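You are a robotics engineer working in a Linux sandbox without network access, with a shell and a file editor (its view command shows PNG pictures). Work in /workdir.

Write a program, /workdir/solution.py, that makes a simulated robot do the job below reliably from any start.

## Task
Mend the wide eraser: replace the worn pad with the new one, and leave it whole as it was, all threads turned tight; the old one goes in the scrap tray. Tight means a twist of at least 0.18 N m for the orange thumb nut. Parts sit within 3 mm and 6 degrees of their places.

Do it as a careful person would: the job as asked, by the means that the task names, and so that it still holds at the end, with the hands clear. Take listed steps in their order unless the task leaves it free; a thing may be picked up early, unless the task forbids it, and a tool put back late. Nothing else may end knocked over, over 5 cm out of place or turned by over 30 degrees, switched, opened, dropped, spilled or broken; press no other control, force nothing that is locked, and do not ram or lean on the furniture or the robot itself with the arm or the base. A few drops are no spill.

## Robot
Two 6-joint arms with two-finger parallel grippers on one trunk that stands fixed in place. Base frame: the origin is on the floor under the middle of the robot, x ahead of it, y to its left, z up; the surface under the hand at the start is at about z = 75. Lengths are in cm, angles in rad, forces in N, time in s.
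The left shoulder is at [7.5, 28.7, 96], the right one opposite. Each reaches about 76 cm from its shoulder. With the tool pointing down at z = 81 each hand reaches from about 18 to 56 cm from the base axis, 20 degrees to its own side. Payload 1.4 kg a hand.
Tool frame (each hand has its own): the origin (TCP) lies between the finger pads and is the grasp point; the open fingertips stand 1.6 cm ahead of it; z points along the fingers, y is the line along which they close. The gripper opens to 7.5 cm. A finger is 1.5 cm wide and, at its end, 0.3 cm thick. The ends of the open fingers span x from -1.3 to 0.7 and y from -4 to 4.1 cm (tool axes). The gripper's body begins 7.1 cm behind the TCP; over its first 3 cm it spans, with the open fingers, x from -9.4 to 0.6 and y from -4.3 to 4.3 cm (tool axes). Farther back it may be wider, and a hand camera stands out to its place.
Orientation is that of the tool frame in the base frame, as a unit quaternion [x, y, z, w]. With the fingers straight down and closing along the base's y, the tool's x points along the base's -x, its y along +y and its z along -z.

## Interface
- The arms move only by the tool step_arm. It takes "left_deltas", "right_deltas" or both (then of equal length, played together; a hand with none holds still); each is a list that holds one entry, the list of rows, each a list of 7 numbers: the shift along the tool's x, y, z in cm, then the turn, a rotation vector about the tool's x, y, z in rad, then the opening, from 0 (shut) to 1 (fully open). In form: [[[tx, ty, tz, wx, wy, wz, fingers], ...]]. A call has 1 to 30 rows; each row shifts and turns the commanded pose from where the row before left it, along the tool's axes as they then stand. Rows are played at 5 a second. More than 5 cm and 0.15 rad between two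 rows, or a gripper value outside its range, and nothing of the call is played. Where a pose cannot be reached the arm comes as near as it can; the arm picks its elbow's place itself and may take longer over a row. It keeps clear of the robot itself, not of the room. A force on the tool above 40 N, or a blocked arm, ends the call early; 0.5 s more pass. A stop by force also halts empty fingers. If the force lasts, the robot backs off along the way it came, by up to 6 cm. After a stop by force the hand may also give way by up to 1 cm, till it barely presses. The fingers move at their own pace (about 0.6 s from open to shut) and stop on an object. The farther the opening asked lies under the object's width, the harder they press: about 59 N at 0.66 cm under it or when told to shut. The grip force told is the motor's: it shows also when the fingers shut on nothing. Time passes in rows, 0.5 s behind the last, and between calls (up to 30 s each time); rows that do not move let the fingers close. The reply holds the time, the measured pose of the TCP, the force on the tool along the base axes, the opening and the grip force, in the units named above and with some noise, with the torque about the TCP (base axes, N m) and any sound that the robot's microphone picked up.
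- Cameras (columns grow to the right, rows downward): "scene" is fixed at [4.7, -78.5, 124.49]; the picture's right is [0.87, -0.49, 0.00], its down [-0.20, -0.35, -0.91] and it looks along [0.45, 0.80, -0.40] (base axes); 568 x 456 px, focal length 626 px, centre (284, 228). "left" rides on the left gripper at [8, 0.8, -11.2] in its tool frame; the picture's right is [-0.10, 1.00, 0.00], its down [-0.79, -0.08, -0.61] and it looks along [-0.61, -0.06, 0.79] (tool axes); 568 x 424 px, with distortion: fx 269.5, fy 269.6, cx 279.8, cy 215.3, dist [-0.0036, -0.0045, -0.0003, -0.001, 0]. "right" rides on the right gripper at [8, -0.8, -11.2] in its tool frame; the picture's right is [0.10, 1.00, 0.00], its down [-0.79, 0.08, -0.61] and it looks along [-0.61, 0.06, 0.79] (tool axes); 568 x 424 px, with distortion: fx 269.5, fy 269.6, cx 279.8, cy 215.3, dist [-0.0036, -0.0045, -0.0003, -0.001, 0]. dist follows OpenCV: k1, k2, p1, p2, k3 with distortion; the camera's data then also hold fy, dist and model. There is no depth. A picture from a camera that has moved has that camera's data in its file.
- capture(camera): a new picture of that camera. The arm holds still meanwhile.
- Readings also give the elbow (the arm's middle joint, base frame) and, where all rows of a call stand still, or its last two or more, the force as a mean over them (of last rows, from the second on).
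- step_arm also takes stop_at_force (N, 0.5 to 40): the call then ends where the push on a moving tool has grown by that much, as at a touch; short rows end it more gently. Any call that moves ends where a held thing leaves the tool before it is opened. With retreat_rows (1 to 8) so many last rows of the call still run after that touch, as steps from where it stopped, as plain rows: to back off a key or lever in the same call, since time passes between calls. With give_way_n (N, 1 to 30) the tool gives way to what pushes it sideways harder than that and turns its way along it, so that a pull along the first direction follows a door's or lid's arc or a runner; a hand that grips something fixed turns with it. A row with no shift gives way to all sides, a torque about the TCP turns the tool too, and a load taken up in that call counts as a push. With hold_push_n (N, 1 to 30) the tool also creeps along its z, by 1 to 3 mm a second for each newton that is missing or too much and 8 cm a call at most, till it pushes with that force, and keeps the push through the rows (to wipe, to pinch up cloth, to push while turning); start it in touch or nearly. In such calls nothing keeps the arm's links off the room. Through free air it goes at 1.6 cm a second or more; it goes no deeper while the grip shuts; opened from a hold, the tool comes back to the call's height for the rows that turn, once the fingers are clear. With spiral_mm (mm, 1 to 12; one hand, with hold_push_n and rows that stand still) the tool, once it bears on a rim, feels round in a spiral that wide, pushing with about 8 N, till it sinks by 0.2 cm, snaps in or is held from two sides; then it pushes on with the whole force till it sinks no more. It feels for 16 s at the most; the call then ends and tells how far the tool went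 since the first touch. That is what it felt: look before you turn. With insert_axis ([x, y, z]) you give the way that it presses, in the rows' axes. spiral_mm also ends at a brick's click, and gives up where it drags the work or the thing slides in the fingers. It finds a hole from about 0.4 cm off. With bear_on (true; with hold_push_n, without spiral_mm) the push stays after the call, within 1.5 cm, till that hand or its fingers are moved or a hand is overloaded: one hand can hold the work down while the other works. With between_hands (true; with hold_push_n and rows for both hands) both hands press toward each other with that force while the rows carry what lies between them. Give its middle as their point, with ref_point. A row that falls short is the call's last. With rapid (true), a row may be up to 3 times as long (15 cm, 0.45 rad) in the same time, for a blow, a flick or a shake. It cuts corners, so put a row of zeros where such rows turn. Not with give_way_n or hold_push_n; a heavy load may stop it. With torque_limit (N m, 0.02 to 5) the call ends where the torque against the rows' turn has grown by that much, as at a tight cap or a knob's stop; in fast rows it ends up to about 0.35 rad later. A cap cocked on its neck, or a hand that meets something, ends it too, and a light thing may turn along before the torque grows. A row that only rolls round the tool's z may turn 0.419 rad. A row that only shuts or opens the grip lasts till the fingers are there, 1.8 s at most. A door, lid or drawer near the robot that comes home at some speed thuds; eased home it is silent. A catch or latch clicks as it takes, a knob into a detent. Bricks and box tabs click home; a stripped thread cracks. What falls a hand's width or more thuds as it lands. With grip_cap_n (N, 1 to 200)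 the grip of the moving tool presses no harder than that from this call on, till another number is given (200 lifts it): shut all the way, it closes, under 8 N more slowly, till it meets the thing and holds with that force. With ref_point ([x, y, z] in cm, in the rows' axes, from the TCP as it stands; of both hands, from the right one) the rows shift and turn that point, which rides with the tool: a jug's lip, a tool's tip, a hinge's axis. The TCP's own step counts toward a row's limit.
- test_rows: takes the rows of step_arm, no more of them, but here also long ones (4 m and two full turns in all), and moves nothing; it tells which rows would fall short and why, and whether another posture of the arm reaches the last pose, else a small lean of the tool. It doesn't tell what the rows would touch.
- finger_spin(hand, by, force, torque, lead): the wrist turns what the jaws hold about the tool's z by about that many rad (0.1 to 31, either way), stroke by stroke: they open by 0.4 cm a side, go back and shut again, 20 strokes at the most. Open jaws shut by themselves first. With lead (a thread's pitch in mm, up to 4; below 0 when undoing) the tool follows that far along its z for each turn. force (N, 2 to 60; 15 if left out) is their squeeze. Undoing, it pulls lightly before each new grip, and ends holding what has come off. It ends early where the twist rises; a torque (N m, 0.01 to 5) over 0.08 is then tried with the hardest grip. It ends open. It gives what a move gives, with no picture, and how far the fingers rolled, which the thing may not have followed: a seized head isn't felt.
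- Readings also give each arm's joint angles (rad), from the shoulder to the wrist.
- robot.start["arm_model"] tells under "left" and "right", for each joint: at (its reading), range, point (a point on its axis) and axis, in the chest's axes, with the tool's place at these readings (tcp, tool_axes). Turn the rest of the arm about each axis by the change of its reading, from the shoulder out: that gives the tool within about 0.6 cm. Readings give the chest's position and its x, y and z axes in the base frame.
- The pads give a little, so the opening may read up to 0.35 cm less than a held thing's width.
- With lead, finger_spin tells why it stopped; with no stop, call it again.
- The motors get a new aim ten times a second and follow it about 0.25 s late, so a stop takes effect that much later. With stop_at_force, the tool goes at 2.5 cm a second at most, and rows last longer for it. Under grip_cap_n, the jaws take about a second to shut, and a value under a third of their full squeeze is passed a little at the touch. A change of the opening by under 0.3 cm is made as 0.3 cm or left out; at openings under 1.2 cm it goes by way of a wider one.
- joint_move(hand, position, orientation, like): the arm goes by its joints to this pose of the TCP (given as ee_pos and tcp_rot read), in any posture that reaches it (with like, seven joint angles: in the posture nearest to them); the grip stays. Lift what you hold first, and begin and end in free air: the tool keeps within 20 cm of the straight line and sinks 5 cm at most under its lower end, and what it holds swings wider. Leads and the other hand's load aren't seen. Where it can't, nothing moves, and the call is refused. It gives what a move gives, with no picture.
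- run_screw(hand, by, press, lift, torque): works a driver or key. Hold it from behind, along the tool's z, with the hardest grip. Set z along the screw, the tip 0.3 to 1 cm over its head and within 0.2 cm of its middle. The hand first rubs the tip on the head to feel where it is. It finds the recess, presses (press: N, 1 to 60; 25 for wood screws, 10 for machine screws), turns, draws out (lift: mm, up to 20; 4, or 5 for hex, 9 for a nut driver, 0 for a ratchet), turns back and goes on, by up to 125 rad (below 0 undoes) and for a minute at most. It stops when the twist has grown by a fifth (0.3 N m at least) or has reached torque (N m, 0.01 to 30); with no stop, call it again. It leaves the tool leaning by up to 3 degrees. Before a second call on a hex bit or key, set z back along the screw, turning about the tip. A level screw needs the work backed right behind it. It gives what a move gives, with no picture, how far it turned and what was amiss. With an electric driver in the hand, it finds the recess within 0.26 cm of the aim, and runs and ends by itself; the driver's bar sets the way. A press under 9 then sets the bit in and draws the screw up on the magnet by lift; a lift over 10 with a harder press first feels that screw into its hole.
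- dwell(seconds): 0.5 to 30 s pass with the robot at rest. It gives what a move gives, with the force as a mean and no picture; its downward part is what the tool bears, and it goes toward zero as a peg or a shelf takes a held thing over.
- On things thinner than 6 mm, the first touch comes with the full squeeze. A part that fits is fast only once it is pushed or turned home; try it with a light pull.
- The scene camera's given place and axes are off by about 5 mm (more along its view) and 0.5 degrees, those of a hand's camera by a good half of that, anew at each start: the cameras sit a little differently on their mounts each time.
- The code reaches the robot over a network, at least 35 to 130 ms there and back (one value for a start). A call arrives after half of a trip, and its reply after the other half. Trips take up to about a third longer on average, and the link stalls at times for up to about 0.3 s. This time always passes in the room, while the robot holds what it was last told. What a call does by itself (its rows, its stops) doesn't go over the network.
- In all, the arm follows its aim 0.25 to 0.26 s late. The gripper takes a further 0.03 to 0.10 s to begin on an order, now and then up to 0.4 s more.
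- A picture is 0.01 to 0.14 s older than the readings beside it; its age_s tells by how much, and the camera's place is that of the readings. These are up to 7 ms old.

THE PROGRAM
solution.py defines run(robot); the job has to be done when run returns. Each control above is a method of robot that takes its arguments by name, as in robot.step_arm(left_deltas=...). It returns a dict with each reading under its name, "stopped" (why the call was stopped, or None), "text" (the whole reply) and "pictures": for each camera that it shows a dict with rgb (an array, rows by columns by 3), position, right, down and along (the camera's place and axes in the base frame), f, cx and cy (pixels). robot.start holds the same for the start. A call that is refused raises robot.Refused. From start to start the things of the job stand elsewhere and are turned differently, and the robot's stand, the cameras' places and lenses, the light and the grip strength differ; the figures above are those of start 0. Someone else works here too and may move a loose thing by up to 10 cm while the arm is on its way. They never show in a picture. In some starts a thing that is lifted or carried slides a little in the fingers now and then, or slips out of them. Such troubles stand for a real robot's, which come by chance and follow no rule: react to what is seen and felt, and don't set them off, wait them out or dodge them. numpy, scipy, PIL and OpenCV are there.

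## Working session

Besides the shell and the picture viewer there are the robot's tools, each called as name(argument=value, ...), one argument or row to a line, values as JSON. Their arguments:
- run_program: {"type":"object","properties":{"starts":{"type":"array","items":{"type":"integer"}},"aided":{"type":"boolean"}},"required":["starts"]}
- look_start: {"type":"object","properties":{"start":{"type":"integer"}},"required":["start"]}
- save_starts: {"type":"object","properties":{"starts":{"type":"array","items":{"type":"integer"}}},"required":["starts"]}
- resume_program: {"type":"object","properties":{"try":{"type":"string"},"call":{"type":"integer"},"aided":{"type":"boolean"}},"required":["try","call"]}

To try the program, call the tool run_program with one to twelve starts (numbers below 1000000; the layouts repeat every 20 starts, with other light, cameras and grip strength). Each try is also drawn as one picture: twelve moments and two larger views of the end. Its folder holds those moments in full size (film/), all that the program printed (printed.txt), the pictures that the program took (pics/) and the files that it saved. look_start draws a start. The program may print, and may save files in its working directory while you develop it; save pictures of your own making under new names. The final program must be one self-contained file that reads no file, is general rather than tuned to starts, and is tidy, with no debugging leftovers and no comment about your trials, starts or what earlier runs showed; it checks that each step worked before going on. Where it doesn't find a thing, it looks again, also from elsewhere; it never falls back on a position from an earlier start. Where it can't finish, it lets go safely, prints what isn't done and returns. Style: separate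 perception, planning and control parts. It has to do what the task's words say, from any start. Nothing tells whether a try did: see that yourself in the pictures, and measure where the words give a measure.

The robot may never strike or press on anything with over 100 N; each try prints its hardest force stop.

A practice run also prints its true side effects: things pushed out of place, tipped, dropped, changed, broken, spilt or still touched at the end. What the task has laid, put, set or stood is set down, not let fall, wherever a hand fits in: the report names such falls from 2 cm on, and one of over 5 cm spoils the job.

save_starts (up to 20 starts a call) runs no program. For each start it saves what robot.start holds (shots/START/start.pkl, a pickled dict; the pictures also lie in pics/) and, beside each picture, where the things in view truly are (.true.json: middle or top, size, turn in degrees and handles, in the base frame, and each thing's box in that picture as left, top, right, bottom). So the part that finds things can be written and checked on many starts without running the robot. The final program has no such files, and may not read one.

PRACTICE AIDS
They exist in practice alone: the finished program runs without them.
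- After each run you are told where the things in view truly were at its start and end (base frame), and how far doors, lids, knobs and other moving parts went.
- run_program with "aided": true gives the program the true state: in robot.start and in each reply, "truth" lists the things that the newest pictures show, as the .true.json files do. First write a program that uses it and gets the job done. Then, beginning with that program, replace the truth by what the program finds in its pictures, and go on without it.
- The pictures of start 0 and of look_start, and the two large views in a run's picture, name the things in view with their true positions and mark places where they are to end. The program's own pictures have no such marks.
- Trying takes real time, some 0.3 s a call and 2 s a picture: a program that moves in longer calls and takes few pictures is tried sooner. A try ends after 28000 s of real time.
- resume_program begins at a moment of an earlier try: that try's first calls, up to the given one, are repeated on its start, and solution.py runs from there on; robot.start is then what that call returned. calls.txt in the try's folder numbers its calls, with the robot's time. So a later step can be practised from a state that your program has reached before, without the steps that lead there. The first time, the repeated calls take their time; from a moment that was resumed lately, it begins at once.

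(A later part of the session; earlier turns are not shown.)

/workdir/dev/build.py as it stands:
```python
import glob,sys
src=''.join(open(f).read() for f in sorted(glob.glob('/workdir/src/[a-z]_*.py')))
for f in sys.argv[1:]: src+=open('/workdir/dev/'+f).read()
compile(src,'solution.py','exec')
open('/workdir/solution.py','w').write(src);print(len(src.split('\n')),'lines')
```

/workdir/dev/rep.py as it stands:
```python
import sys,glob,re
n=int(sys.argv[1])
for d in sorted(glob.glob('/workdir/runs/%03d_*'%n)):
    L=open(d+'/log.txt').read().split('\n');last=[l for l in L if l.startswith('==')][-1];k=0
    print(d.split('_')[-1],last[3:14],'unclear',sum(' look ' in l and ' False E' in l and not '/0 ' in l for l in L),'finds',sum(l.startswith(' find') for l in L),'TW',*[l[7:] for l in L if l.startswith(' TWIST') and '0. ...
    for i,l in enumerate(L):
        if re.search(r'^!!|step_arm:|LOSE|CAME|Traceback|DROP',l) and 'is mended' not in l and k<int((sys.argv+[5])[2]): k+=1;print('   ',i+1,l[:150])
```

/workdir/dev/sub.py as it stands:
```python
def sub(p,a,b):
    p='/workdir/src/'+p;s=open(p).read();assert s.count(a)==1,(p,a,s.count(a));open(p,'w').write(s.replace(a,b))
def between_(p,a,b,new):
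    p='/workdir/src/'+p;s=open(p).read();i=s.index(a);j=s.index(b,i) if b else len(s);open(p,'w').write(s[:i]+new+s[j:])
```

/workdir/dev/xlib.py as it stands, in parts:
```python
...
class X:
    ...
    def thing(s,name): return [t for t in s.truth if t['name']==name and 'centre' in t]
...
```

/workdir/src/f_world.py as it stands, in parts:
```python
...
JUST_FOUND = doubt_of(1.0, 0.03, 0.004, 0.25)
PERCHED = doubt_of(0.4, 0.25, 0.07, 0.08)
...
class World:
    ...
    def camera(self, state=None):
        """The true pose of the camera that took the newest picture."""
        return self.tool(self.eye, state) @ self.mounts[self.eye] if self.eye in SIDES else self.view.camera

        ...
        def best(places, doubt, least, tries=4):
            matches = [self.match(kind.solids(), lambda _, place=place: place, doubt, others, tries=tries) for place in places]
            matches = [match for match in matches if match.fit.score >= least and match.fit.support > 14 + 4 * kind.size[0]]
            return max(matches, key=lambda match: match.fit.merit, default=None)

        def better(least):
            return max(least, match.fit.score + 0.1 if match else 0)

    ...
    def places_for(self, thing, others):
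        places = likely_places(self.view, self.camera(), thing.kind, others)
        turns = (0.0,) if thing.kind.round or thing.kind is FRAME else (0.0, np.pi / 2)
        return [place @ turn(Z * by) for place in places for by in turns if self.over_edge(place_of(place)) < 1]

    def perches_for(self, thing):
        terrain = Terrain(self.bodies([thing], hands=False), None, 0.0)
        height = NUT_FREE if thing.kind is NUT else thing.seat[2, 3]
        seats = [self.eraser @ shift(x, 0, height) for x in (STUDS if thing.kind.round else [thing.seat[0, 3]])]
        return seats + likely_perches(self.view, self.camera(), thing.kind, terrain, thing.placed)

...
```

run_program(
  starts=[3,4,5,6,7,12],
  aided=true,
)

```text
start 3: the program ran to its end; ended at 998 s after 609 calls; force stops 0; side effects: none; picture: runs/022_start3/film.png
truly, at the start (base frame, cm): wide eraser body middle [40.1, 4.0, 78.8], turned -111.0 degrees; outer felt pad middle [41.7, 8.4, 79.6], turned -111.0 degrees; new pad middle [44.2, 28.7, 77.4], turned 165.0 degrees; outer felt pad middle [38.4, -0.4, 79.6], turned -111.0 degrees; pad frame middle [40.1, 4.0, 78.9], turned -111.0 degrees; thick brass washer middle [43.6, 13.3, 79.7], turned -111.0 degrees; thick brass washer middle [36.5, -5.3, 79.7], turned -111.0 degrees; orange thumb nut middle [43.6, 13.3, 80.8], turned -111.0 degrees; orange thumb nut middle [36.5, -5.3, 80.8], turned -111.0 degrees; worn pad middle [40.1, 4.0, 79.6], turned -111.0 degrees; scrap tray top [35.9, -17.6, 76.3], turned 160.0 degrees; scrap tray middle [35.9, -17.6, 77.4], turned 160.0 degrees; mending board middle [39.6, 1.1, 75.4], turned -103.0 degrees
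truly, at the end (base frame, cm): wide eraser body middle [40.0, 4.2, 78.8], turned -108.0 degrees; outer felt pad middle [41.5, 8.6, 79.6], turned -109.0 degrees; new pad middle [40.0, 4.2, 79.6], turned 71.0 degrees; outer felt pad middle [38.5, -0.3, 79.6], turned -109.0 degrees; pad frame middle [40.0, 4.2, 78.9], turned -108.0 degrees; thick brass washer middle [43.2, 13.7, 79.7], turned -95.0 degrees; thick brass washer middle [36.9, -5.3, 79.7], turned -108.0 degrees; orange thumb nut middle [43.2, 13.7, 80.8], turned -76.0 degrees; orange thumb nut middle [36.9, -5.3, 80.8], turned 3.0 degrees; worn pad middle [36.4, -17.9, 77.8], turned -49.0 degrees; scrap tray top [35.9, -17.7, 76.3], turned 160.0 degrees; scrap tray middle [35.9, -17.7, 77.4], turned 160.0 degrees
START 3 (0, 5, 7)
While trying to take off the first nut: the nut slipped out of the fingers.
While trying to put the worn pad in the scrap tray: the worn pad slipped out of the fingers.
While trying to put on the frame: the frame slipped out of the fingers.
The eraser is mended.

start 4: the program ran to its end; ended at 1439 s after 917 calls; force stops 0; side effects: none; picture: runs/022_start4/film.png
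truly, at the start (base frame, cm): wide eraser body middle [40.4, 9.3, 78.8], turned -102.0 degrees; outer felt pad middle [41.4, 13.9, 79.6], turned -102.0 degrees; new pad middle [30.8, 14.9, 77.4], turned -17.0 degrees; outer felt pad middle [39.4, 4.7, 79.6], turned -102.0 degrees; pad frame middle [40.4, 9.3, 78.9], turned -102.0 degrees; thick brass washer middle [42.5, 19.1, 79.7], turned -102.0 degrees; thick brass washer middle [38.2, -0.5, 79.7], turned -102.0 degrees; orange thumb nut middle [42.5, 19.1, 80.8], turned -102.0 degrees; orange thumb nut middle [38.2, -0.5, 80.8], turned -102.0 degrees; worn pad middle [40.4, 9.3, 79.6], turned -102.0 degrees; scrap tray top [34.7, -22.8, 76.3], turned -98.0 degrees; scrap tray middle [34.7, -22.8, 77.4], turned -98.0 degrees; mending board middle [35.3, 4.4, 75.4], turned -98.0 degrees; small whiteboard middle [62.0, 57.7, 75.4], turned -93.0 degrees
truly, at the end (base frame, cm): wide eraser body middle [41.1, 11.5, 78.8], turned -97.0 degrees; outer felt pad middle [41.7, 16.2, 79.6], turned -97.0 degrees; new pad middle [41.1, 11.5, 79.6], turned 83.0 degrees; outer felt pad middle [40.5, 6.8, 79.6], turned -97.0 degrees; pad frame middle [41.2, 11.5, 78.9], turned -98.0 degrees; thick brass washer middle [42.5, 21.4, 79.7], turned -111.0 degrees; thick brass washer middle [39.9, 1.6, 79.7], turned -114.0 degrees; orange thumb nut middle [42.4, 21.4, 80.8], turned -88.0 degrees; orange thumb nut middle [39.8, 1.6, 80.8], turned -50.0 degrees; worn pad middle [35.3, -22.5, 77.8], turned -157.0 degrees; scrap tray top [34.8, -22.8, 76.3], turned -98.0 degrees; scrap tray middle [34.8, -22.8, 77.4], turned -98.0 degrees; mending board middle [35.3, 4.4, 75.4], turned -98.0 degrees
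START 4 (2, 6, 10)
While trying to take off the second washer: the washer slipped out of the fingers.
While trying to seat the new pad: the new pad slipped out of the fingers.
While trying to seat the new pad: a thing lies elsewhere than was planned for.
While trying to put on the second washer: a thing lies elsewhere than was planned for.
While trying to put on the second nut: the nut slipped out of the fingers.
While trying to check the mended eraser: the nut is not seen in its place.
While trying to check the mended eraser: the nut is not seen in its place.
While trying to check the mended eraser: the nut is not seen in its place.
While trying to check the mended eraser: the nut is not seen in its place.
While trying to check the mended eraser: the nut is not seen in its place.
While trying to check the mended eraser: the nut is not seen in its place.
While trying to check the mended eraser: the nut is not seen in its place.
Not done: check the mended eraser

start 5: the program ran to its end; ended at 527 s after 298 calls; force stops 0; side effects: none; picture: runs/022_start5/film.png
truly, at the start (base frame, cm): wide eraser body middle [43.3, -7.0, 78.8], turned -93.0 degrees; outer felt pad middle [43.6, -2.3, 79.6], turned -93.0 degrees; new pad middle [30.3, -7.3, 77.4], turned -80.0 degrees; outer felt pad middle [43.1, -11.7, 79.6], turned -93.0 degrees; pad frame middle [43.3, -7.0, 78.9], turned -93.0 degrees; thick brass washer middle [43.8, 3.0, 79.7], turned -93.0 degrees; thick brass washer middle [42.8, -17.0, 79.7], turned -93.0 degrees; orange thumb nut middle [43.8, 3.0, 80.8], turned -93.0 degrees; orange thumb nut middle [42.8, -17.0, 80.8], turned -93.0 degrees; worn pad middle [43.3, -7.0, 79.6], turned -93.0 degrees; scrap tray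 top [33.6, -35.0, 76.3], turned -102.0 degrees; scrap tray middle [33.6, -35.0, 77.4], turned -102.0 degrees; mending board middle [36.3, -8.0, 75.4], turned -102.0 degrees; small whiteboard middle [68.8, 41.3, 75.4], turned -100.0 degrees
truly, at the end (base frame, cm): wide eraser body middle [43.0, -7.2, 78.8], turned -89.0 degrees; outer felt pad middle [42.9, -2.5, 79.6], turned -89.0 degrees; new pad middle [43.0, -7.2, 79.6], turned -89.0 degrees; outer felt pad middle [43.1, -11.9, 79.6], turned -89.0 degrees; pad frame middle [43.0, -7.2, 78.9], turned -89.0 degrees; thick brass washer middle [44.4, 4.4, 79.7], turned -93.0 degrees; thick brass washer middle [35.3, -19.1, 76.3], turned -29.0 degrees; orange thumb nut middle [43.1, 10.8, 76.6], turned 4.0 degrees; orange thumb nut middle [43.4, -23.1, 76.6], turned 4.0 degrees; worn pad middle [33.8, -35.2, 77.8], turned 168.0 degrees; scrap tray top [33.6, -35.0, 76.3], turned -102.0 degrees; scrap tray middle [33.6, -35.0, 77.4], turned -102.0 degrees; mending board middle [36.3, -8.0, 75.4], turned -102.0 degrees
START 5 (4, 8, 11)
While trying to take off the frame: the frame slipped out of the fingers.
While trying to put on the first washer: the washer slipped out of the fingers.
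While trying to put on the first washer: no hand can bring the washer to its place.
While trying to put on the first washer: no hand can bring the washer to its place.
While trying to put on the first washer: no hand can bring the washer to its place.
While trying to put on the first washer: no hand can bring the washer to its place.
While trying to put on the first washer: no hand can bring the washer to its place.
While trying to put on the first washer: no hand can bring the washer to its place.
Not done: put on the first washer; put on the second washer; put on the second nut; tighten the second nut; put on the first nut; tighten the first nut; check the mended eraser

start 6: the program ran to its end; ended at 1049 s after 669 calls; force stops 0; side effects: none; picture: runs/022_start6/film.png
truly, at the start (base frame, cm): wide eraser body middle [41.4, 7.8, 78.8], turned -124.0 degrees; outer felt pad middle [44.1, 11.6, 79.6], turned -124.0 degrees; new pad middle [34.5, 34.3, 77.4], turned 144.0 degrees; outer felt pad middle [38.8, 3.9, 79.6], turned -124.0 degrees; pad frame middle [41.4, 7.8, 78.9], turned -124.0 degrees; thick brass washer middle [47.1, 16.0, 79.7], turned -124.0 degrees; thick brass washer middle [35.8, -0.5, 79.7], turned -124.0 degrees; orange thumb nut middle [47.1, 16.0, 80.8], turned -124.0 degrees; orange thumb nut middle [35.8, -0.5, 80.8], turned -124.0 degrees; worn pad middle [41.4, 7.8, 79.6], turned -124.0 degrees; scrap tray top [46.0, -13.9, 76.3], turned -83.0 degrees; mending board middle [39.8, 12.5, 75.4], turned -83.0 degrees; scrap tray middle [46.0, -13.9, 77.4], turned -83.0 degrees; eraser leaflet middle [74.0, 27.9, 88.3], turned -82.0 degrees
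truly, at the end (base frame, cm): wide eraser body middle [41.4, 7.7, 78.8], turned -121.0 degrees; outer felt pad middle [43.8, 11.7, 79.6], turned -120.0 degrees; new pad middle [41.4, 7.7, 79.6], turned 59.0 degrees; outer felt pad middle [39.0, 3.7, 79.6], turned -121.0 degrees; pad frame middle [41.4, 7.7, 78.9], turned -120.0 degrees; thick brass washer middle [46.5, 16.3, 79.7], turned -104.0 degrees; thick brass washer middle [36.4, -0.9, 79.7], turned -135.0 degrees; orange thumb nut middle [46.5, 16.3, 80.8], turned -74.0 degrees; orange thumb nut middle [36.3, -0.9, 80.8], turned -54.0 degrees; worn pad middle [46.6, -13.9, 77.8], turned -143.0 degrees; scrap tray top [46.0, -13.9, 76.3], turned -83.0 degrees; mending board middle [39.8, 12.5, 75.4], turned -83.0 degrees; scrap tray middle [46.0, -13.9, 77.4], turned -83.0 degrees
START 6 (1, 6, 9)
While trying to take off the second nut: the nut slipped out of the fingers.
While trying to seat the new pad: the new pad slipped out of the fingers.
While trying to put on the second washer: the washer slipped out of the fingers.
The eraser is mended.

start 7: the program ran to its end; ended at 1148 s after 724 calls; force stops 0; side effects: none; picture: runs/022_start7/film.png
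truly, at the start (base frame, cm): wide eraser body middle [26.0, 14.4, 78.8], turned -109.0 degrees; outer felt pad middle [27.5, 18.8, 79.6], turned -109.0 degrees; new pad middle [21.4, 37.1, 77.4], turned 1.0 degrees; outer felt pad middle [24.5, 10.0, 79.6], turned -109.0 degrees; pad frame middle [26.0, 14.4, 78.9], turned -109.0 degrees; thick brass washer middle [29.2, 23.9, 79.7], turned -109.0 degrees; thick brass washer middle [22.8, 4.9, 79.7], turned -109.0 degrees; orange thumb nut middle [29.2, 23.9, 80.8], turned -109.0 degrees; orange thumb nut middle [22.8, 4.9, 80.8], turned -109.0 degrees; worn pad middle [26.0, 14.4, 79.6], turned -109.0 degrees; scrap tray top [40.6, -9.5, 76.3], turned -77.0 degrees; scrap tray middle [40.6, -9.5, 77.4], turned -77.0 degrees; mending board middle [31.4, 16.1, 75.4], turned -77.0 degrees; eraser leaflet middle [60.2, 31.1, 88.3], turned -87.0 degrees
truly, at the end (base frame, cm): wide eraser body middle [25.8, 14.6, 78.8], turned -108.0 degrees; outer felt pad middle [27.2, 19.1, 79.6], turned -108.0 degrees; new pad middle [25.8, 14.7, 79.6], turned -108.0 degrees; outer felt pad middle [24.3, 10.1, 79.6], turned -108.0 degrees; pad frame middle [25.8, 14.6, 78.9], turned -108.0 degrees; thick brass washer middle [28.9, 24.1, 79.7], turned -108.0 degrees; thick brass washer middle [22.7, 5.1, 79.7], turned -61.0 degrees; orange thumb nut middle [28.9, 24.1, 80.8], turned -111.0 degrees; orange thumb nut middle [22.7, 5.1, 80.8], turned -40.0 degrees; worn pad middle [41.0, -9.8, 77.8], turned -166.0 degrees; scrap tray top [40.6, -9.5, 76.3], turned -77.0 degrees; mending board middle [31.4, 16.1, 75.4], turned -77.0 degrees; eraser leaflet middle [60.2, 31.1, 88.3], turned -87.0 degrees; scrap tray middle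 [40.6, -9.5, 77.4], turned -77.0 degrees; small whiteboard middle [37.9, 73.1, 75.4], turned -74.0 degrees
truly, parts that move: plus key slides from 0 (shut) to 2 (open) mm: -0 at the start, -0 to -0 on the way, -0 at the end; minus key slides from 0 (shut) to 2 (open) mm: -0 at the start, -0 to -0 on the way, -0 at the end
START 7 (3, 5, 10)
While trying to take off the first washer: the washer slipped out of the fingers.
While trying to put the worn pad in the scrap tray: the worn pad slipped out of the fingers.
While trying to put the worn pad in the scrap tray: a thing lies elsewhere than was planned for.
While trying to put the worn pad in the scrap tray: the worn pad is not where it was.
While trying to put on the second nut: the nut slipped out of the fingers.
While trying to check the mended eraser: the nut is not seen in its place.
The eraser is mended.

start 12: the program ran to its end; ended at 413 s after 217 calls; force stops 0; side effects: none; picture: runs/022_start12/film.png
truly, at the start (base frame, cm): wide eraser body middle [45.5, 2.1, 78.8], turned -84.0 degrees; outer felt pad middle [45.0, 6.8, 79.6], turned -84.0 degrees; new pad middle [38.3, 20.7, 77.4], turned 72.0 degrees; outer felt pad middle [46.0, -2.6, 79.6], turned -84.0 degrees; pad frame middle [45.5, 2.1, 78.9], turned -84.0 degrees; thick brass washer middle [44.4, 12.0, 79.7], turned -84.0 degrees; thick brass washer middle [46.6, -7.8, 79.7], turned -84.0 degrees; orange thumb nut middle [44.4, 12.0, 80.8], turned -84.0 degrees; orange thumb nut middle [46.6, -7.8, 80.8], turned -84.0 degrees; worn pad middle [45.5, 2.1, 79.6], turned -84.0 degrees; scrap tray top [49.2, -23.4, 76.3], turned -88.0 degrees; mending board middle [45.2, 3.5, 75.4], turned -88.0 degrees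; scrap tray middle [49.2, -23.4, 77.4], turned -88.0 degrees
truly, at the end (base frame, cm): wide eraser body middle [45.1, 2.1, 78.8], turned -80.0 degrees; outer felt pad middle [44.3, 6.7, 79.6], turned -80.0 degrees; new pad middle [38.3, 20.7, 77.4], turned 72.0 degrees; outer felt pad middle [45.9, -2.5, 79.6], turned -80.0 degrees; pad frame middle [38.7, 2.3, 76.3], turned -80.0 degrees; thick brass washer middle [49.7, 15.7, 76.3], turned 10.0 degrees; thick brass washer middle [53.0, -11.8, 76.3], turned -50.0 degrees; orange thumb nut middle [45.7, 19.9, 76.6], turned 40.0 degrees; orange thumb nut middle [39.4, -13.7, 76.6], turned 17.0 degrees; worn pad middle [45.1, 2.1, 79.6], turned -80.0 degrees; scrap tray top [49.2, -23.4, 76.3], turned -88.0 degrees; scrap tray middle [49.2, -23.4, 77.4], turned -88.0 degrees
START 12 (4, 7, 11)
While trying to take off the frame: the frame slipped out of the fingers.
While trying to take off the frame: no hand can bring the frame to its place.
While trying to take off the frame: no hand can bring the frame to its place.
While trying to take off the frame: no hand can bring the frame to its place.
While trying to take off the frame: no hand can bring the frame to its place.
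While trying to take off the frame: no hand can bring the frame to its place.
While trying to take off the frame: no hand can bring the frame to its place.
Not done: take off the frame; put the worn pad in the scrap tray; seat the new pad; check the outer pads; put on the frame; put on the first washer; put on the second washer; put on the second nut; tighten the second nut; put on the first nut; tighten the first nut; check the mended eraser
```

```bash
cd /workdir/runs; grep -A8 "INJECT" 022_start12/log.txt | cut -c1-250 | head -14; grep -A7 "INJECT DROP washer" 022_start5/log.txt | cut -c1-250; grep -A12 "check the mended" 022_start4/log.txt | cut -c1-200 | head -30
```

```text
 INJECT DROP frame 7 12
   LOSE frame left est [38.1   2.29] rel [-1.37 -6.98  5.62] yaw 0.2 tilt 0.7 true [38.7, 2.3] yaw -80.0 tilt 0 z 0.0 rel [-1.31 -6.27]
!! While trying to take off the frame: the frame slipped out of the fingers.
 find frame
  #216 t404 look left True E 45.20 2.18 -80.1 true ([45.1, 2.1], -80.0) 0.74/638 cpu 0.1
   follow frame True 0.28/258 0.57/383 0.76/456 | board est [38.95  2.43] rel [-1.32 -6.1   0.41] yaw 0.2 tilt 13.0 true [38.7, 2.3] yaw -80.0 tilt 0 z 0.0 rel [-1.31 -6.27]
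!! While trying to take off the frame: no hand can bring the frame to its place.
!! While trying to take off the frame: no hand can bring the frame to its place.
!! While trying to take off the frame: no hand can bring the frame to its place.
 INJECT DROP washer 9 12
   LOSE washer left est [43.6   3.48] rel [-10.59   0.83   7.36] yaw -9.7 tilt 0.3 true [44.4, 4.4] yaw -93.0 tilt 0 z 3.4 rel [-11.57   1.6 ]
!! While trying to put on the first washer: the washer slipped out of the fingers.
 find washer
  #297 t521 look left True E 43.04 -7.11 -88.5 true ([43.0, -7.2], -89.0) 0.70/529 cpu 0.1
   follow washer True 0.84/34 0.00/0 0.00/0 | board est [46.19  4.42] rel [-11.43   3.44   0.  ] yaw -9.8 tilt 0.0 true [44.4, 4.4] yaw -93.0 tilt 0 z 3.4 rel [-11.57   1.6 ]
!! While trying to put on the first washer: no hand can bring the washer to its place.
!! While trying to put on the first washer: no hand can bring the washer to its place.
== #782 t1244 check the mended eraser
  #785 t1247 look left True E 41.52 11.01 -97.3 true ([41.1, 11.5], -97.0) 0.66/633 cpu 0.1
   offset nut 0.90/86 [-0.   -0.01 -0.01  0.    0.   -0.  ] true [42.4, 21.4] yaw -88.0 tilt 0 z 4.2 rel [-9.98  0.08]
   offset nut 0.81/81 [-0.   -0.01 -0.44  0.    0.   -0.  ] true [39.8, 1.6] yaw -50.0 tilt 180 z 4.2 rel [ 9.98 -0.08]
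   offset frame 0.68/197 [ 0.01  0.02 -0.03 -0.01  0.   -0.  ] true [41.2, 11.5] yaw -98.0 tilt 0 z 2.6 rel [-0.01  0.1 ]
   offset new pad 0.76/44 [-0.01 -0.01  0.22  0.08 -0.    0.01] true [41.1, 11.5] yaw 83.0 tilt 0 z 2.2 rel [-0.  0.]
   offset new pad 0.69/47 [ 0.02  0.01  0.01 -0.    0.03 -0.01] true [41.7, 16.2] yaw -97.0 tilt 0 z 2.2 rel [-4.74  0.02]
   offset new pad 0.76/49 [ 0.01 -0.05  0.08 -0.01 -0.   -0.  ] true [40.5, 6.8] yaw -97.0 tilt 0 z 2.2 rel [ 4.74 -0.02]
  #788 t1251 look left True E 41.50 11.01 -97.2 true ([41.1, 11.5], -97.0) 0.62/642 cpu 0.1
   offset nut 0.80/81 [-0.01 -0.02 -0.4   0.   -0.    0.  ] true [39.8, 1.6] yaw -50.0 tilt 180 z 4.2 rel [ 9.98 -0.08]
  #791 t1254 look left True E 41.51 11.02 -97.2 true ([41.1, 11.5], -97.0) 0.63/679 cpu 0.1
   offset nut 0.81/71 [-0.   -0.01 -0.41 -0.   -0.   -0.  ] true [39.8, 1.6] yaw -50.0 tilt 180 z 4.2 rel [ 9.98 -0.08]
  #794 t1258 look left True E 41.51 11.01 -97.2 true ([41.1, 11.5], -97.0) 0.76/339 cpu 0.1
--
!! While trying to check the mended eraser: the nut is not seen in its place.
  #807 t1285 look left True E 41.47 10.98 -97.2 true ([41.1, 11.5], -97.0) 0.66/626 cpu 0.1
   offset nut 0.88/86 [-0.   -0.01 -0.    0.    0.   -0.  ] true [42.4, 21.4] yaw -88.0 tilt 0 z 4.2 rel [-9.98  0.08]
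   offset nut 0.78/80 [ 0.   -0.02 -0.45  0.   -0.   -0.  ] true [39.8, 1.6] yaw -50.0 tilt 180 z 4.2 rel [ 9.98 -0.08]
   offset frame 0.69/198 [ 0.01  0.01 -0.02 -0.01  0.   -0.  ] true [41.2, 11.5] yaw -98.0 tilt 0 z 2.6 rel [-0.01  0.1 ]
   offset new pad 0.77/43 [-0.02 -0.01  0.2   0.08  0.    0.  ] true [41.1, 11.5] yaw 83.0 tilt 0 z 2.2 rel [-0.  0.]
   offset new pad 0.70/56 [-0.08  0.02  0.02  0.    0.   -0.  ] true [41.7, 16.2] yaw -97.0 tilt 0 z 2.2 rel [-4.74  0.02]
   offset new pad 0.73/50 [ 0.01 -0.05  0.08 -0.01 -0.   -0.  ] true [40.5, 6.8] yaw -97.0 tilt 0 z 2.2 rel [ 4.74 -0.02]
  #810 t1289 look left True E 41.48 11.00 -97.2 true ([41.1, 11.5], -97.0) 0.62/645 cpu 0.3
   offset nut 0.80/81 [-0.01 -0.01 -0.41  0.   -0.    0.  ] true [39.8, 1.6] yaw -50.0 tilt 180 z 4.2 rel [ 9.98 -0.08]
  #813 t1292 look left True E 41.48 11.00 -97.2 true ([41.1, 11.5], -97.0) 0.64/675 cpu 0.1
   offset nut 0.79/68 [ 0.   -0.01 -0.43  0.   -0.   -0.  ] true [39.8, 1.6] yaw -50.0 tilt 180 z 4.2 rel [ 9.98 -0.08]
  #816 t1296 look left True E 41.49 11.00 -97.2 true ([41.1, 11.5], -97.0) 0.75/337 cpu 0.1
--
!! While trying to check the mended eraser: the nut is not seen in its place.
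  #825 t1309 look left True E 41.50 10.99 -97.2 true ([41.1, 11.5], -97.0) 0.66/630 cpu 0.1
```

```bash
cd /workdir/dev; grep -n "def merit" -B8 -A4 ../src/c_fit.py; cat fo.py; grep "offset nut" /workdir/runs/022_start7/log.txt | tail -3 | cut -c1-200; grep -h -A5 "INJECT" /workdir/runs/022_*/log.txt | grep "follow" | cut -c1-230
```

```text
201-class Fit:
202-    """A body's pose in the camera's frame, its covariance, and how well the picture bears it out."""
203-    placed: np.ndarray
204-    doubt: np.ndarray
205-    score: float = 0.0
206-    support: float = 0.0
207-
208-    @property
209:    def merit(self):
210-        return (self.score - 0.25) * self.support ** 0.3
211-
212-
213-def fit_outline(view, outline_at, guess, doubt, reach, start=None):
from lg2 import *
_m=World.match
def match(w,*a,**k):
    m=_m(w,*a,**k);F.append((round(m.fit.score,2),int(m.fit.support)));return m
World.match=match;F=[];ims=[]
for a in sys.argv[1:]:
    n,s,i,k,*lost=map(int,a.split(','));L,S=loadlog(n,s);w=World(Link(Fake(L)));restore(w,S[('before',i)][0]);t=w.things[k]
    if lost: w.lose(t)
    w.study(*picture(L,i));F.clear();t0=time.time();r=w.follow(t);rel=inv(w.eraser)@w.pose_of(t)
    print(a,t.kind.name,r,len(F),' '.join('%.2f/%d'%f for f in F[:1]+sorted(F)[::-1][:4]),'rel',place_of(rel),'tilt %.2f'%tilt_of(rel),'%.1fs'%(time.time()-t0))
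    pl=inv(w.camera())@w.pose_of(t);ims.append(lab(draw(w.view,[(visible_outline(w.view,t.kind.solids(),pl,w.hiding(t)),pl)],1,crop=(0,0,568,320)),a))
mont(ims,2,'/workdir/v/a.png')
   offset nut 0.00/0 None true [28.9, 24.1] yaw -111.0 tilt 180 z 4.2 rel [ 9.99 -0.01]
   offset nut 0.88/69 [ 0.    0.   -0.36 -0.   -0.    0.  ] true [28.9, 24.1] yaw -111.0 tilt 180 z 4.2 rel [ 9.99 -0.01]
   offset nut 0.78/79 [ 0.02 -0.02 -0.16  0.    0.   -0.  ] true [28.9, 24.1] yaw -111.0 tilt 180 z 4.2 rel [ 9.99 -0.01]
   follow frame True 0.28/258 0.57/383 0.76/456 | board est [38.95  2.43] rel [-1.32 -6.1   0.41] yaw 0.2 tilt 13.0 true [38.7, 2.3] yaw -80.0 tilt 0 z 0.0 rel [-1.31 -6.27]
   follow nut True 0.76/72 0.76/72 0.76/72 | board est [43.25 -7.24] rel [-9.34 -6.22  0.  ] yaw -0.4 tilt 0.0 true [43.2, -7.2] yaw -18.0 tilt 0 z 0.0 rel [-9.36 -6.29]
   follow worn pad True 0.43/128 0.39/118 0.70/118 | board est [40.11  3.98] rel [-0.06  0.07  2.56] yaw 1.4 tilt 1.6 true [40.0, 3.9] yaw -108.0 tilt 5 z 2.2 rel [-0.13  0.06]
   follow frame True 0.33/377 0.14/273 0.56/440 | board est [30.69  4.36] rel [-2.5   9.21  0.  ] yaw -0.3 tilt 0.0 true [30.6, 4.4] yaw -108.0 tilt 0 z 0.0 rel [-2.56  9.16]
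   follow washer True 0.84/77 0.16/24 0.13/57 | board est [40.87 -7.05] rel [15.12  2.24  0.  ] yaw -49.0 tilt 0.0 true [40.5, -6.5] yaw -135.0 tilt 0 z 0.0 rel [15.11  2.39]
   follow new pad True 0.65/153 0.66/151 0.72/140 | board est [40.21  8.66] rel [-0.27 -0.5   3.09] yaw 3.6 tilt 4.9 true [40.0, 9.1] yaw -95.0 tilt 0 z 2.6 rel [-0.16 -0.32]
   follow nut True 0.73/74 0.73/74 0.22/71 | board est [38.92 -5.22] rel [16.13 -0.74  0.  ] yaw 45.3 tilt 0.0 true [38.7, -4.6] yaw -53.0 tilt 180 z 0.0 rel [16.19 -0.53]
   follow frame True 0.43/354 0.15/353 0.71/464 | board est [36.96  5.24] rel [-12.48  -5.66   0.  ] yaw 0.0 tilt 0.0 true [37.0, 5.2] yaw -89.0 tilt 0 z 0.0 rel [-12.5   -5.68]
   follow washer True 0.84/34 0.00/0 0.00/0 | board est [46.19  4.42] rel [-11.43   3.44   0.  ] yaw -9.8 tilt 0.0 true [44.4, 4.4] yaw -93.0 tilt 0 z 3.4 rel [-11.57   1.6 ]
   follow nut True 0.77/82 0.76/82 0.84/48 | board est [48.34 19.93] rel [13.35  0.76  0.  ] yaw -18.9 tilt 0.0 true [48.2, 19.4] yaw -39.0 tilt 0 z 0.0 rel [13.36  0.67]
   follow new pad True 0.40/111 0.75/102 0.75/105 | board est [38.47 19.8 ] rel [8.64 8.94 0.79] yaw 36.7 tilt 0.5 true [38.4, 19.4] yaw 98.0 tilt 0 z 0.8 rel [8.66 8.92]
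   follow washer True 0.91/83 0.21/43 0.27/28 | board est [43.88 23.52] rel [14.38  6.14  0.  ] yaw 0.1 tilt 0.0 true [43.8, 23.1] yaw -164.0 tilt 180 z 0.0 rel [14.37  6.18]
   follow washer True 0.74/129 0.84/75 0.11/48 | board est [26.9 -9.5] rel [-22.69  -8.03   0.  ] yaw -0.4 tilt 0.0 true [26.7, -9.6] yaw -107.0 tilt 0 z 0.0 rel [-22.63  -8.07]
   follow worn pad False 0.23/119 0.23/121 0.00/0 | None est [41.81 -9.43] rel [-18.03 -22.51   4.8 ] yaw -29.0 tilt 0.5 true [35.4, 0.9] yaw -123.0 tilt 11 z 0.0 rel [-10.04 -13.32]
   follow nut True 0.70/630 0.72/71 0.71/71 | board est [30.65 30.39] rel [16.61 -0.09  0.  ] yaw 21.3 tilt 0.0 true [30.8, 30.3] yaw -42.0 tilt 180 z 0.0 rel [16.63 -0.35]
```

```bash
cd /workdir/dev; cat > e7.py <<'EOF'
from sub import *
W='f_world.py'
between_(W,'        def better(least):','        if not match or match.fit.score < 0.42:','''        match = best([thing.placed], thing.doubt, 0.0) if thing.holder == "board" else None
        if thing.holder == "board" and not match:
            return None
        if not match or match.fit.score < 0.55:
            match = best(self.places_for(thing, others), JUST_FOUND, max(0.56, match.fit.score + 0.1 if match else 0)) or match
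        if thing.holder is None and thing.placed is not None and thing is not self.tray:
            perch = best(self.perches_for(thing), PERCHED, 0.3, 0)
            perch = perch and best([self.camera() @ perch.fit.placed], PERCHED, 0.52, 8)
            if perch and (not match or perch.fit.merit > 1.12 * match.fit.merit):
                match = perch
''')
EOF
./py e7.py; for s in 3 4 5 6 7 12; do grep -A5 "INJECT" /workdir/runs/022_start$s/log.txt | grep -E "INJECT|look" | cut -c1-30 | tr '\n' ' '; echo; done
```

```text
 INJECT DROP nut 9 11   #78 t154 look right True E 4  INJECT DROP worn pad 2 20   #223 t425 look left True E 4  INJECT DROP frame 3 15   #289 t526 look left True E 4 
 INJECT DROP washer 9 13   #176 t334 look right True E   INJECT DROP new pad 16 17   #248 t460 look left True E 4  INJECT DROP nut 11 13   #476 t800 look left True E 4 
 INJECT DROP frame 13 19   #209 t381 look left True E 4  INJECT DROP washer 9 12   #297 t521 look left True E 4 
 INJECT DROP nut 5 11   #168 t311 look left True E 4  INJECT DROP new pad 13 25   #261 t462 look left True E 4  INJECT DROP washer 7 13   #381 t633 look left True E 4 
 INJECT DROP washer 17 18   #201 t366 look right True E   INJECT DROP worn pad 16 26   #234 t433 look right False E  INJECT DROP nut 7 11   #414 t696 look left True E 2 
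 INJECT DROP frame 7 12   #216 t404 look left True E 4 
```

```bash
cd /workdir/dev; ./py fo.py 22,3,78,0 22,3,223,7 22,3,289,6 22,4,176,3 22,4,248,8 22,4,476,1 22,5,209,6 22,5,297,2 22,6,168,1 22,6,261,8 22,6,381,3 22,7,201,2 22,7,414,1 22,12,216,6 | cut -c1-170; grep -A40 "INJECT DROP worn" /workdir/runs/022_start7/log.txt | grep -E "follow|!!|pick" | cut -c1-220
```

```text
22,3,78,0 nut True 8 0.76/72 0.76/72 0.76/72 0.76/72 0.74/86 rel [-9.34 -6.22  0.  ] tilt 0.00 0.8s
22,3,223,7 worn pad True 38 0.33/72 0.72/137 0.71/143 0.70/143 0.70/143 rel [-0.06  0.07  2.56] tilt 0.03 2.3s
22,3,289,6 frame True 35 0.69/414 0.69/414 0.56/440 0.53/449 0.53/449 rel [-2.5   9.21  0.  ] tilt 0.00 2.9s
22,4,176,3 washer True 5 0.84/77 0.84/77 0.16/24 0.14/70 0.13/57 rel [15.12  2.24  0.  ] tilt 0.00 0.5s
22,4,248,8 new pad True 36 0.35/67 0.72/140 0.70/144 0.66/153 0.66/151 rel [-0.27 -0.5   3.09] tilt 0.09 1.9s
22,4,476,1 nut True 6 0.73/74 0.73/74 0.73/74 0.39/82 0.37/81 rel [16.13 -0.74  0.  ] tilt 0.00 0.7s
22,5,209,6 frame True 35 0.65/368 0.71/464 0.70/465 0.69/465 0.69/465 rel [-12.5   -5.61   0.55] tilt 0.19 2.9s
22,5,297,2 washer True 19 0.84/34 0.85/77 0.84/78 0.84/77 0.84/77 rel [-11.53   1.77   3.18] tilt 0.10 0.6s
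22,6,168,1 nut True 9 0.77/82 0.84/48 0.77/82 0.76/82 0.69/81 rel [13.35  0.76  0.  ] tilt 0.00 0.5s
22,6,261,8 new pad True 38 0.41/66 0.76/106 0.76/105 0.76/105 0.76/104 rel [8.64 8.94 0.79] tilt 0.01 2.0s
22,6,381,3 washer True 5 0.91/83 0.91/83 0.27/28 0.21/43 0.03/67 rel [14.38  6.14  0.  ] tilt 0.00 0.5s
22,7,201,2 washer True 4 0.84/75 0.84/75 0.15/69 0.11/48 0.00/0 rel [-22.69  -8.03   0.  ] tilt 0.00 0.3s
22,7,414,1 nut True 4 0.72/71 0.72/71 0.71/71 0.27/83 0.20/81 rel [16.61 -0.09  0.  ] tilt 0.00 0.4s
22,12,216,6 frame True 35 0.63/385 0.76/456 0.71/380 0.71/380 0.71/380 rel [-1.32 -6.1   0.41] tilt 0.23 2.6s
!! While trying to put the worn pad in the scrap tray: the worn pad slipped out of the fingers.
   follow worn pad False 0.23/119 0.23/121 0.00/0 | None est [41.81 -9.43] rel [-18.03 -22.51   4.8 ] yaw -29.0 tilt 0.5 true [35.4, 0.9] yaw -123.0 tilt 11 z 0.0 rel [-10.04 -13.32]
   follow worn pad False 0.48/82 0.42/70 0.00/0 | None est [41.81 -9.43] rel [-18.03 -22.51   4.8 ] yaw -29.0 tilt 0.5 true [35.4, 0.9] yaw -123.0 tilt 11 z 0.0 rel [-10.04 -13.32]
   follow worn pad False 0.55/105 0.49/111 0.11/82 | None est [41.81 -9.43] rel [-18.09 -22.51   4.8 ] yaw -29.1 tilt 0.5 true [35.4, 0.9] yaw -123.0 tilt 11 z 0.0 rel [-10.04 -13.32]
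   follow worn pad False 0.00/0 0.00/0 0.00/0 | None est [41.81 -9.43] rel [-18.14 -22.5    4.8 ] yaw -29.1 tilt 0.5 true [35.4, 0.9] yaw -123.0 tilt 11 z 0.0 rel [-10.04 -13.32]
   follow worn pad True 0.00/0 0.00/0 0.12/56 | board est [35.72  0.74] rel [-10.23 -13.69   0.  ] yaw -14.3 tilt 0.0 true [35.4, 0.9] yaw -123.0 tilt 11 z 0.0 rel [-10.04 -13.32]
 pick worn pad right tilt 0.00 hd -0.29 goal [41.93 -9.39 76.3 ]
   follow worn pad True 0.26/89 0.44/22 0.52/12 | board est [35.54  1.27] rel [ -9.75 -13.39   0.  ] yaw -22.8 tilt 0.0 true [35.4, 0.9] yaw -123.0 tilt 11 z 0.0 rel [-10.04 -13.32]
   follow worn pad True 0.20/99 0.32/36 0.31/30 | board est [35.76  1.21] rel [ -9.73 -13.62   0.  ] yaw -26.6 tilt 0.0 true [35.4, 0.9] yaw -123.0 tilt 11 z 0.0 rel [-10.04 -13.32]
   follow worn pad True 0.19/106 0.57/32 0.51/25 | board est [33.08 57.86] rel [43.68  5.81  0.  ] yaw 35.9 tilt 0.0 true [35.4, 0.9] yaw -123.0 tilt 11 z 0.0 rel [-10.04 -13.32]
!! While trying to put the worn pad in the scrap tray: a thing lies elsewhere than was planned for.
 pick worn pad left tilt 0.33 hd -0.81 goal [41.93 -9.39 76.3 ]
   follow worn pad False 0.00/0 0.22/100 | board est [33.08 57.86] rel [43.68  5.81  0.  ] yaw 35.9 tilt 0.0 true [35.4, 0.9] yaw -123.0 tilt 11 z 0.0 rel [-10.04 -13.32]
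!! While trying to put the worn pad in the scrap tray: the worn pad is not where it was.
   follow worn pad False 0.00/0 0.00/0 | None est [33.08 57.86] rel [43.68  5.81  0.  ] yaw 35.9 tilt 0.0 true [35.4, 0.9] yaw -123.0 tilt 11 z 0.0 rel [-10.04 -13.32]
   follow worn pad False 0.00/0 0.00/0 | None est [33.08 57.86] rel [43.68  5.81  0.  ] yaw 35.9 tilt 0.0 true [35.4, 0.9] yaw -123.0 tilt 11 z 0.0 rel [-10.04 -13.32]
   follow worn pad False 0.54/109 0.41/119 0.08/76 | None est [33.08 57.86] rel [43.65  5.75  0.  ] yaw 35.8 tilt 0.0 true [35.4, 0.9] yaw -123.0 tilt 11 z 0.0 rel [-10.04 -13.32]
   follow worn pad False 0.15/94 0.21/91 0.11/28 | None est [33.08 57.86] rel [43.63  5.76  0.  ] yaw 35.8 tilt 0.0 true [35.4, 0.9] yaw -123.0 tilt 11 z 0.0 rel [-10.04 -13.32]
   follow worn pad True 0.62/113 0.51/124 0.28/27 | board est [35.64  0.66] rel [-10.23 -13.68   0.  ] yaw -15.3 tilt 0.0 true [35.4, 0.9] yaw -123.0 tilt 11 z 0.0 rel [-10.04 -13.32]
 pick worn pad right tilt 0.00 hd 1.81 goal [41.93 -9.39 76.3 ]
   follow worn pad True 0.65/144 0.57/88 | board est [35.22  0.99] rel [-10.02 -13.1    0.  ] yaw -17.7 tilt 0.0 true [35.4, 0.9] yaw -123.0 tilt 11 z 0.0 rel [-10.04 -13.32]
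```

```bash
cd /workdir/dev; sed -i 's/perch.fit.merit > 1.12 \* match/perch.fit.merit > 1.25 * match/' ../src/f_world.py; ./py build.py tail.py full.py; ./py rep.py 22 | cut -c1-250 | head -30; grep -h -B6 "TWIST 0\.[1-9]" /workdir/runs/022_start[36]/log.txt | cut -c1-130
```

```text
2343 lines
start12 #217 t413 t unclear 0 finds 3 TW
    138  INJECT DROP frame 7 12
    139    LOSE frame left est [38.1   2.29] rel [-1.37 -6.98  5.62] yaw 0.2 tilt 0.7 true [38.7, 2.3] yaw -80.0 tilt 0 z 0.0 rel [-1.31 -6.27]
    140 !! While trying to take off the frame: the frame slipped out of the fingers.
    144 !! While trying to take off the frame: no hand can bring the frame to its place.
    145 !! While trying to take off the frame: no hand can bring the frame to its place.
start3 #609 t998 t unclear 0 finds 5 TW 0.334 0.297
    44  INJECT DROP nut 9 11
    45    LOSE nut right est [44.13 -7.44] rel [-9.28 -7.16  2.78] yaw -0.4 tilt 0.1 true [43.2, -7.2] yaw -18.0 tilt 0 z 0.0 rel [-9.36 -6.29]
    46 !! While trying to take off the first nut: the nut slipped out of the fingers.
    150  INJECT DROP worn pad 2 20
    151    LOSE worn pad right est [39.85  2.59] rel [-1.47 -0.11  6.42] yaw -1.7 tilt 0.6 true [40.0, 3.9] yaw -108.0 tilt 5 z 2.2 rel [-0.13  0.06]
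start4 #917 t1439  unclear 10 finds 5 TW 0.285 0.273
    101  INJECT DROP washer 9 13
    102    LOSE washer right est [40.9  -8.07] rel [16.12  2.42  3.18] yaw -49.0 tilt 0.2 true [40.5, -6.5] yaw -135.0 tilt 0 z 0.0 rel [15.11  2.39]
    103 !! While trying to take off the second washer: the washer slipped out of the fingers.
    171  INJECT DROP new pad 16 17
    172    LOSE new pad left est [40.52  8.44] rel [-0.13 -0.14  6.99] yaw -0.0 tilt 0.7 true [40.0, 9.1] yaw -95.0 tilt 0 z 2.6 rel [-0.16 -0.32]
start5 #298 t527 t unclear 1 finds 4 TW
    135  INJECT DROP frame 13 19
    136    LOSE frame right est [36.47  6.22] rel [-13.45  -6.15   5.54] yaw -0.0 tilt 0.4 true [37.0, 5.2] yaw -89.0 tilt 0 z 0.0 rel [-12.5   -5.68]
    137 !! While trying to take off the frame: the frame slipped out of the fingers.
    229  INJECT DROP washer 9 12
    230    LOSE washer left est [43.6   3.48] rel [-10.59   0.83   7.36] yaw -9.7 tilt 0.3 true [44.4, 4.4] yaw -93.0 tilt 0 z 3.4 rel [-11.57   1.6 ]
start6 #669 t1050  unclear 5 finds 5 TW 0.247 0.310
    85  INJECT DROP nut 5 11
    86    LOSE nut left est [48.59 20.61] rel [14.06  0.87  6.31] yaw -18.9 tilt 0.4 true [48.2, 19.4] yaw -39.0 tilt 0 z 0.0 rel [13.36  0.67]
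    87 !! While trying to take off the second nut: the nut slipped out of the fingers.
    174  INJECT DROP new pad 13 25
    175    LOSE new pad left est [38.63 19.14] rel [8.19 8.45 3.79] yaw 33.8 tilt 0.8 true [38.4, 19.4] yaw 98.0 tilt 0 z 0.8 rel [8.66 8.92]
   #473 glimpse -0.3 true [-107.0] nuts [(-64.0, 80.1), (-18.0, 75.9)]
   pressed -1.10->-1.17 twist 0.281 T 0.28 F [1.0, -0.8, 18.9]
   #475 glimpse -0.4 true [-107.0] nuts [(-68.0, 80.1), (-18.0, 75.9)]
   pressed -1.17->-1.24 twist 0.309 T 0.31 F [-0.9, 0.1, 18.2]
   #477 glimpse -0.3 true [-107.0] nuts [(-72.0, 80.1), (-18.0, 75.9)]
   pressed -1.24->-1.31 twist 0.418 T 0.42 F [-2.8, 0.8, 18.3]
 TWIST 0.334
--
   #595 glimpse -0.1 true [-108.0] nuts [(-75.0, 80.1), (13.0, 80.1)]
   pressed -0.07->-0.14 twist 0.249 T 0.25 F [-0.9, -0.7, 18.3]
   #597 glimpse -0.0 true [-108.0] nuts [(-75.0, 80.1), (10.0, 80.1)]
   pressed -0.14->-0.21 twist 0.392 T 0.39 F [2.3, 1.2, 19.2]
   #599 glimpse -0.0 true [-108.0] nuts [(-75.0, 80.1), (6.0, 80.1)]
   pressed -0.21->-0.28 twist 0.320 T 0.32 F [0.7, -0.3, 19.1]
 TWIST 0.297
--
   #535 glimpse -0.1 true [-120.0] nuts [(-64.0, 80.1), (-33.0, 75.9)]
   pressed -1.38->-1.45 twist 0.328 T 0.33 F [-1.8, 1.7, 19.3]
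   #537 glimpse -0.1 true [-120.0] nuts [(-67.0, 80.1), (-33.0, 75.9)]
   pressed -1.45->-1.52 twist 0.252 T 0.25 F [2.4, 0.1, 18.6]
   #539 glimpse -0.2 true [-120.0] nuts [(-70.0, 80.1), (-33.0, 75.9)]
   pressed -1.52->-1.59 twist 0.341 T 0.34 F [0.6, -0.4, 19.2]
 TWIST 0.247
--
   pressed 0.36->0.16 twist 0.129 T 0.13 F [0.6, -0.8, 18.5]
   pressed 0.16->-0.04 twist 0.280 T 0.28 F [1.3, -0.1, 19.7]
   #657 glimpse -0.3 true [-120.0] nuts [(-74.0, 80.1), (-47.0, 80.1)]
   pressed -0.04->-0.11 twist 0.280 T 0.28 F [0.3, 0.4, 18.9]
   #659 glimpse -0.3 true [-121.0] nuts [(-74.0, 80.1), (-51.0, 80.1)]
   pressed -0.11->-0.18 twist 0.439 T 0.44 F [0.3, -0.8, 19.0]
 TWIST 0.310
```

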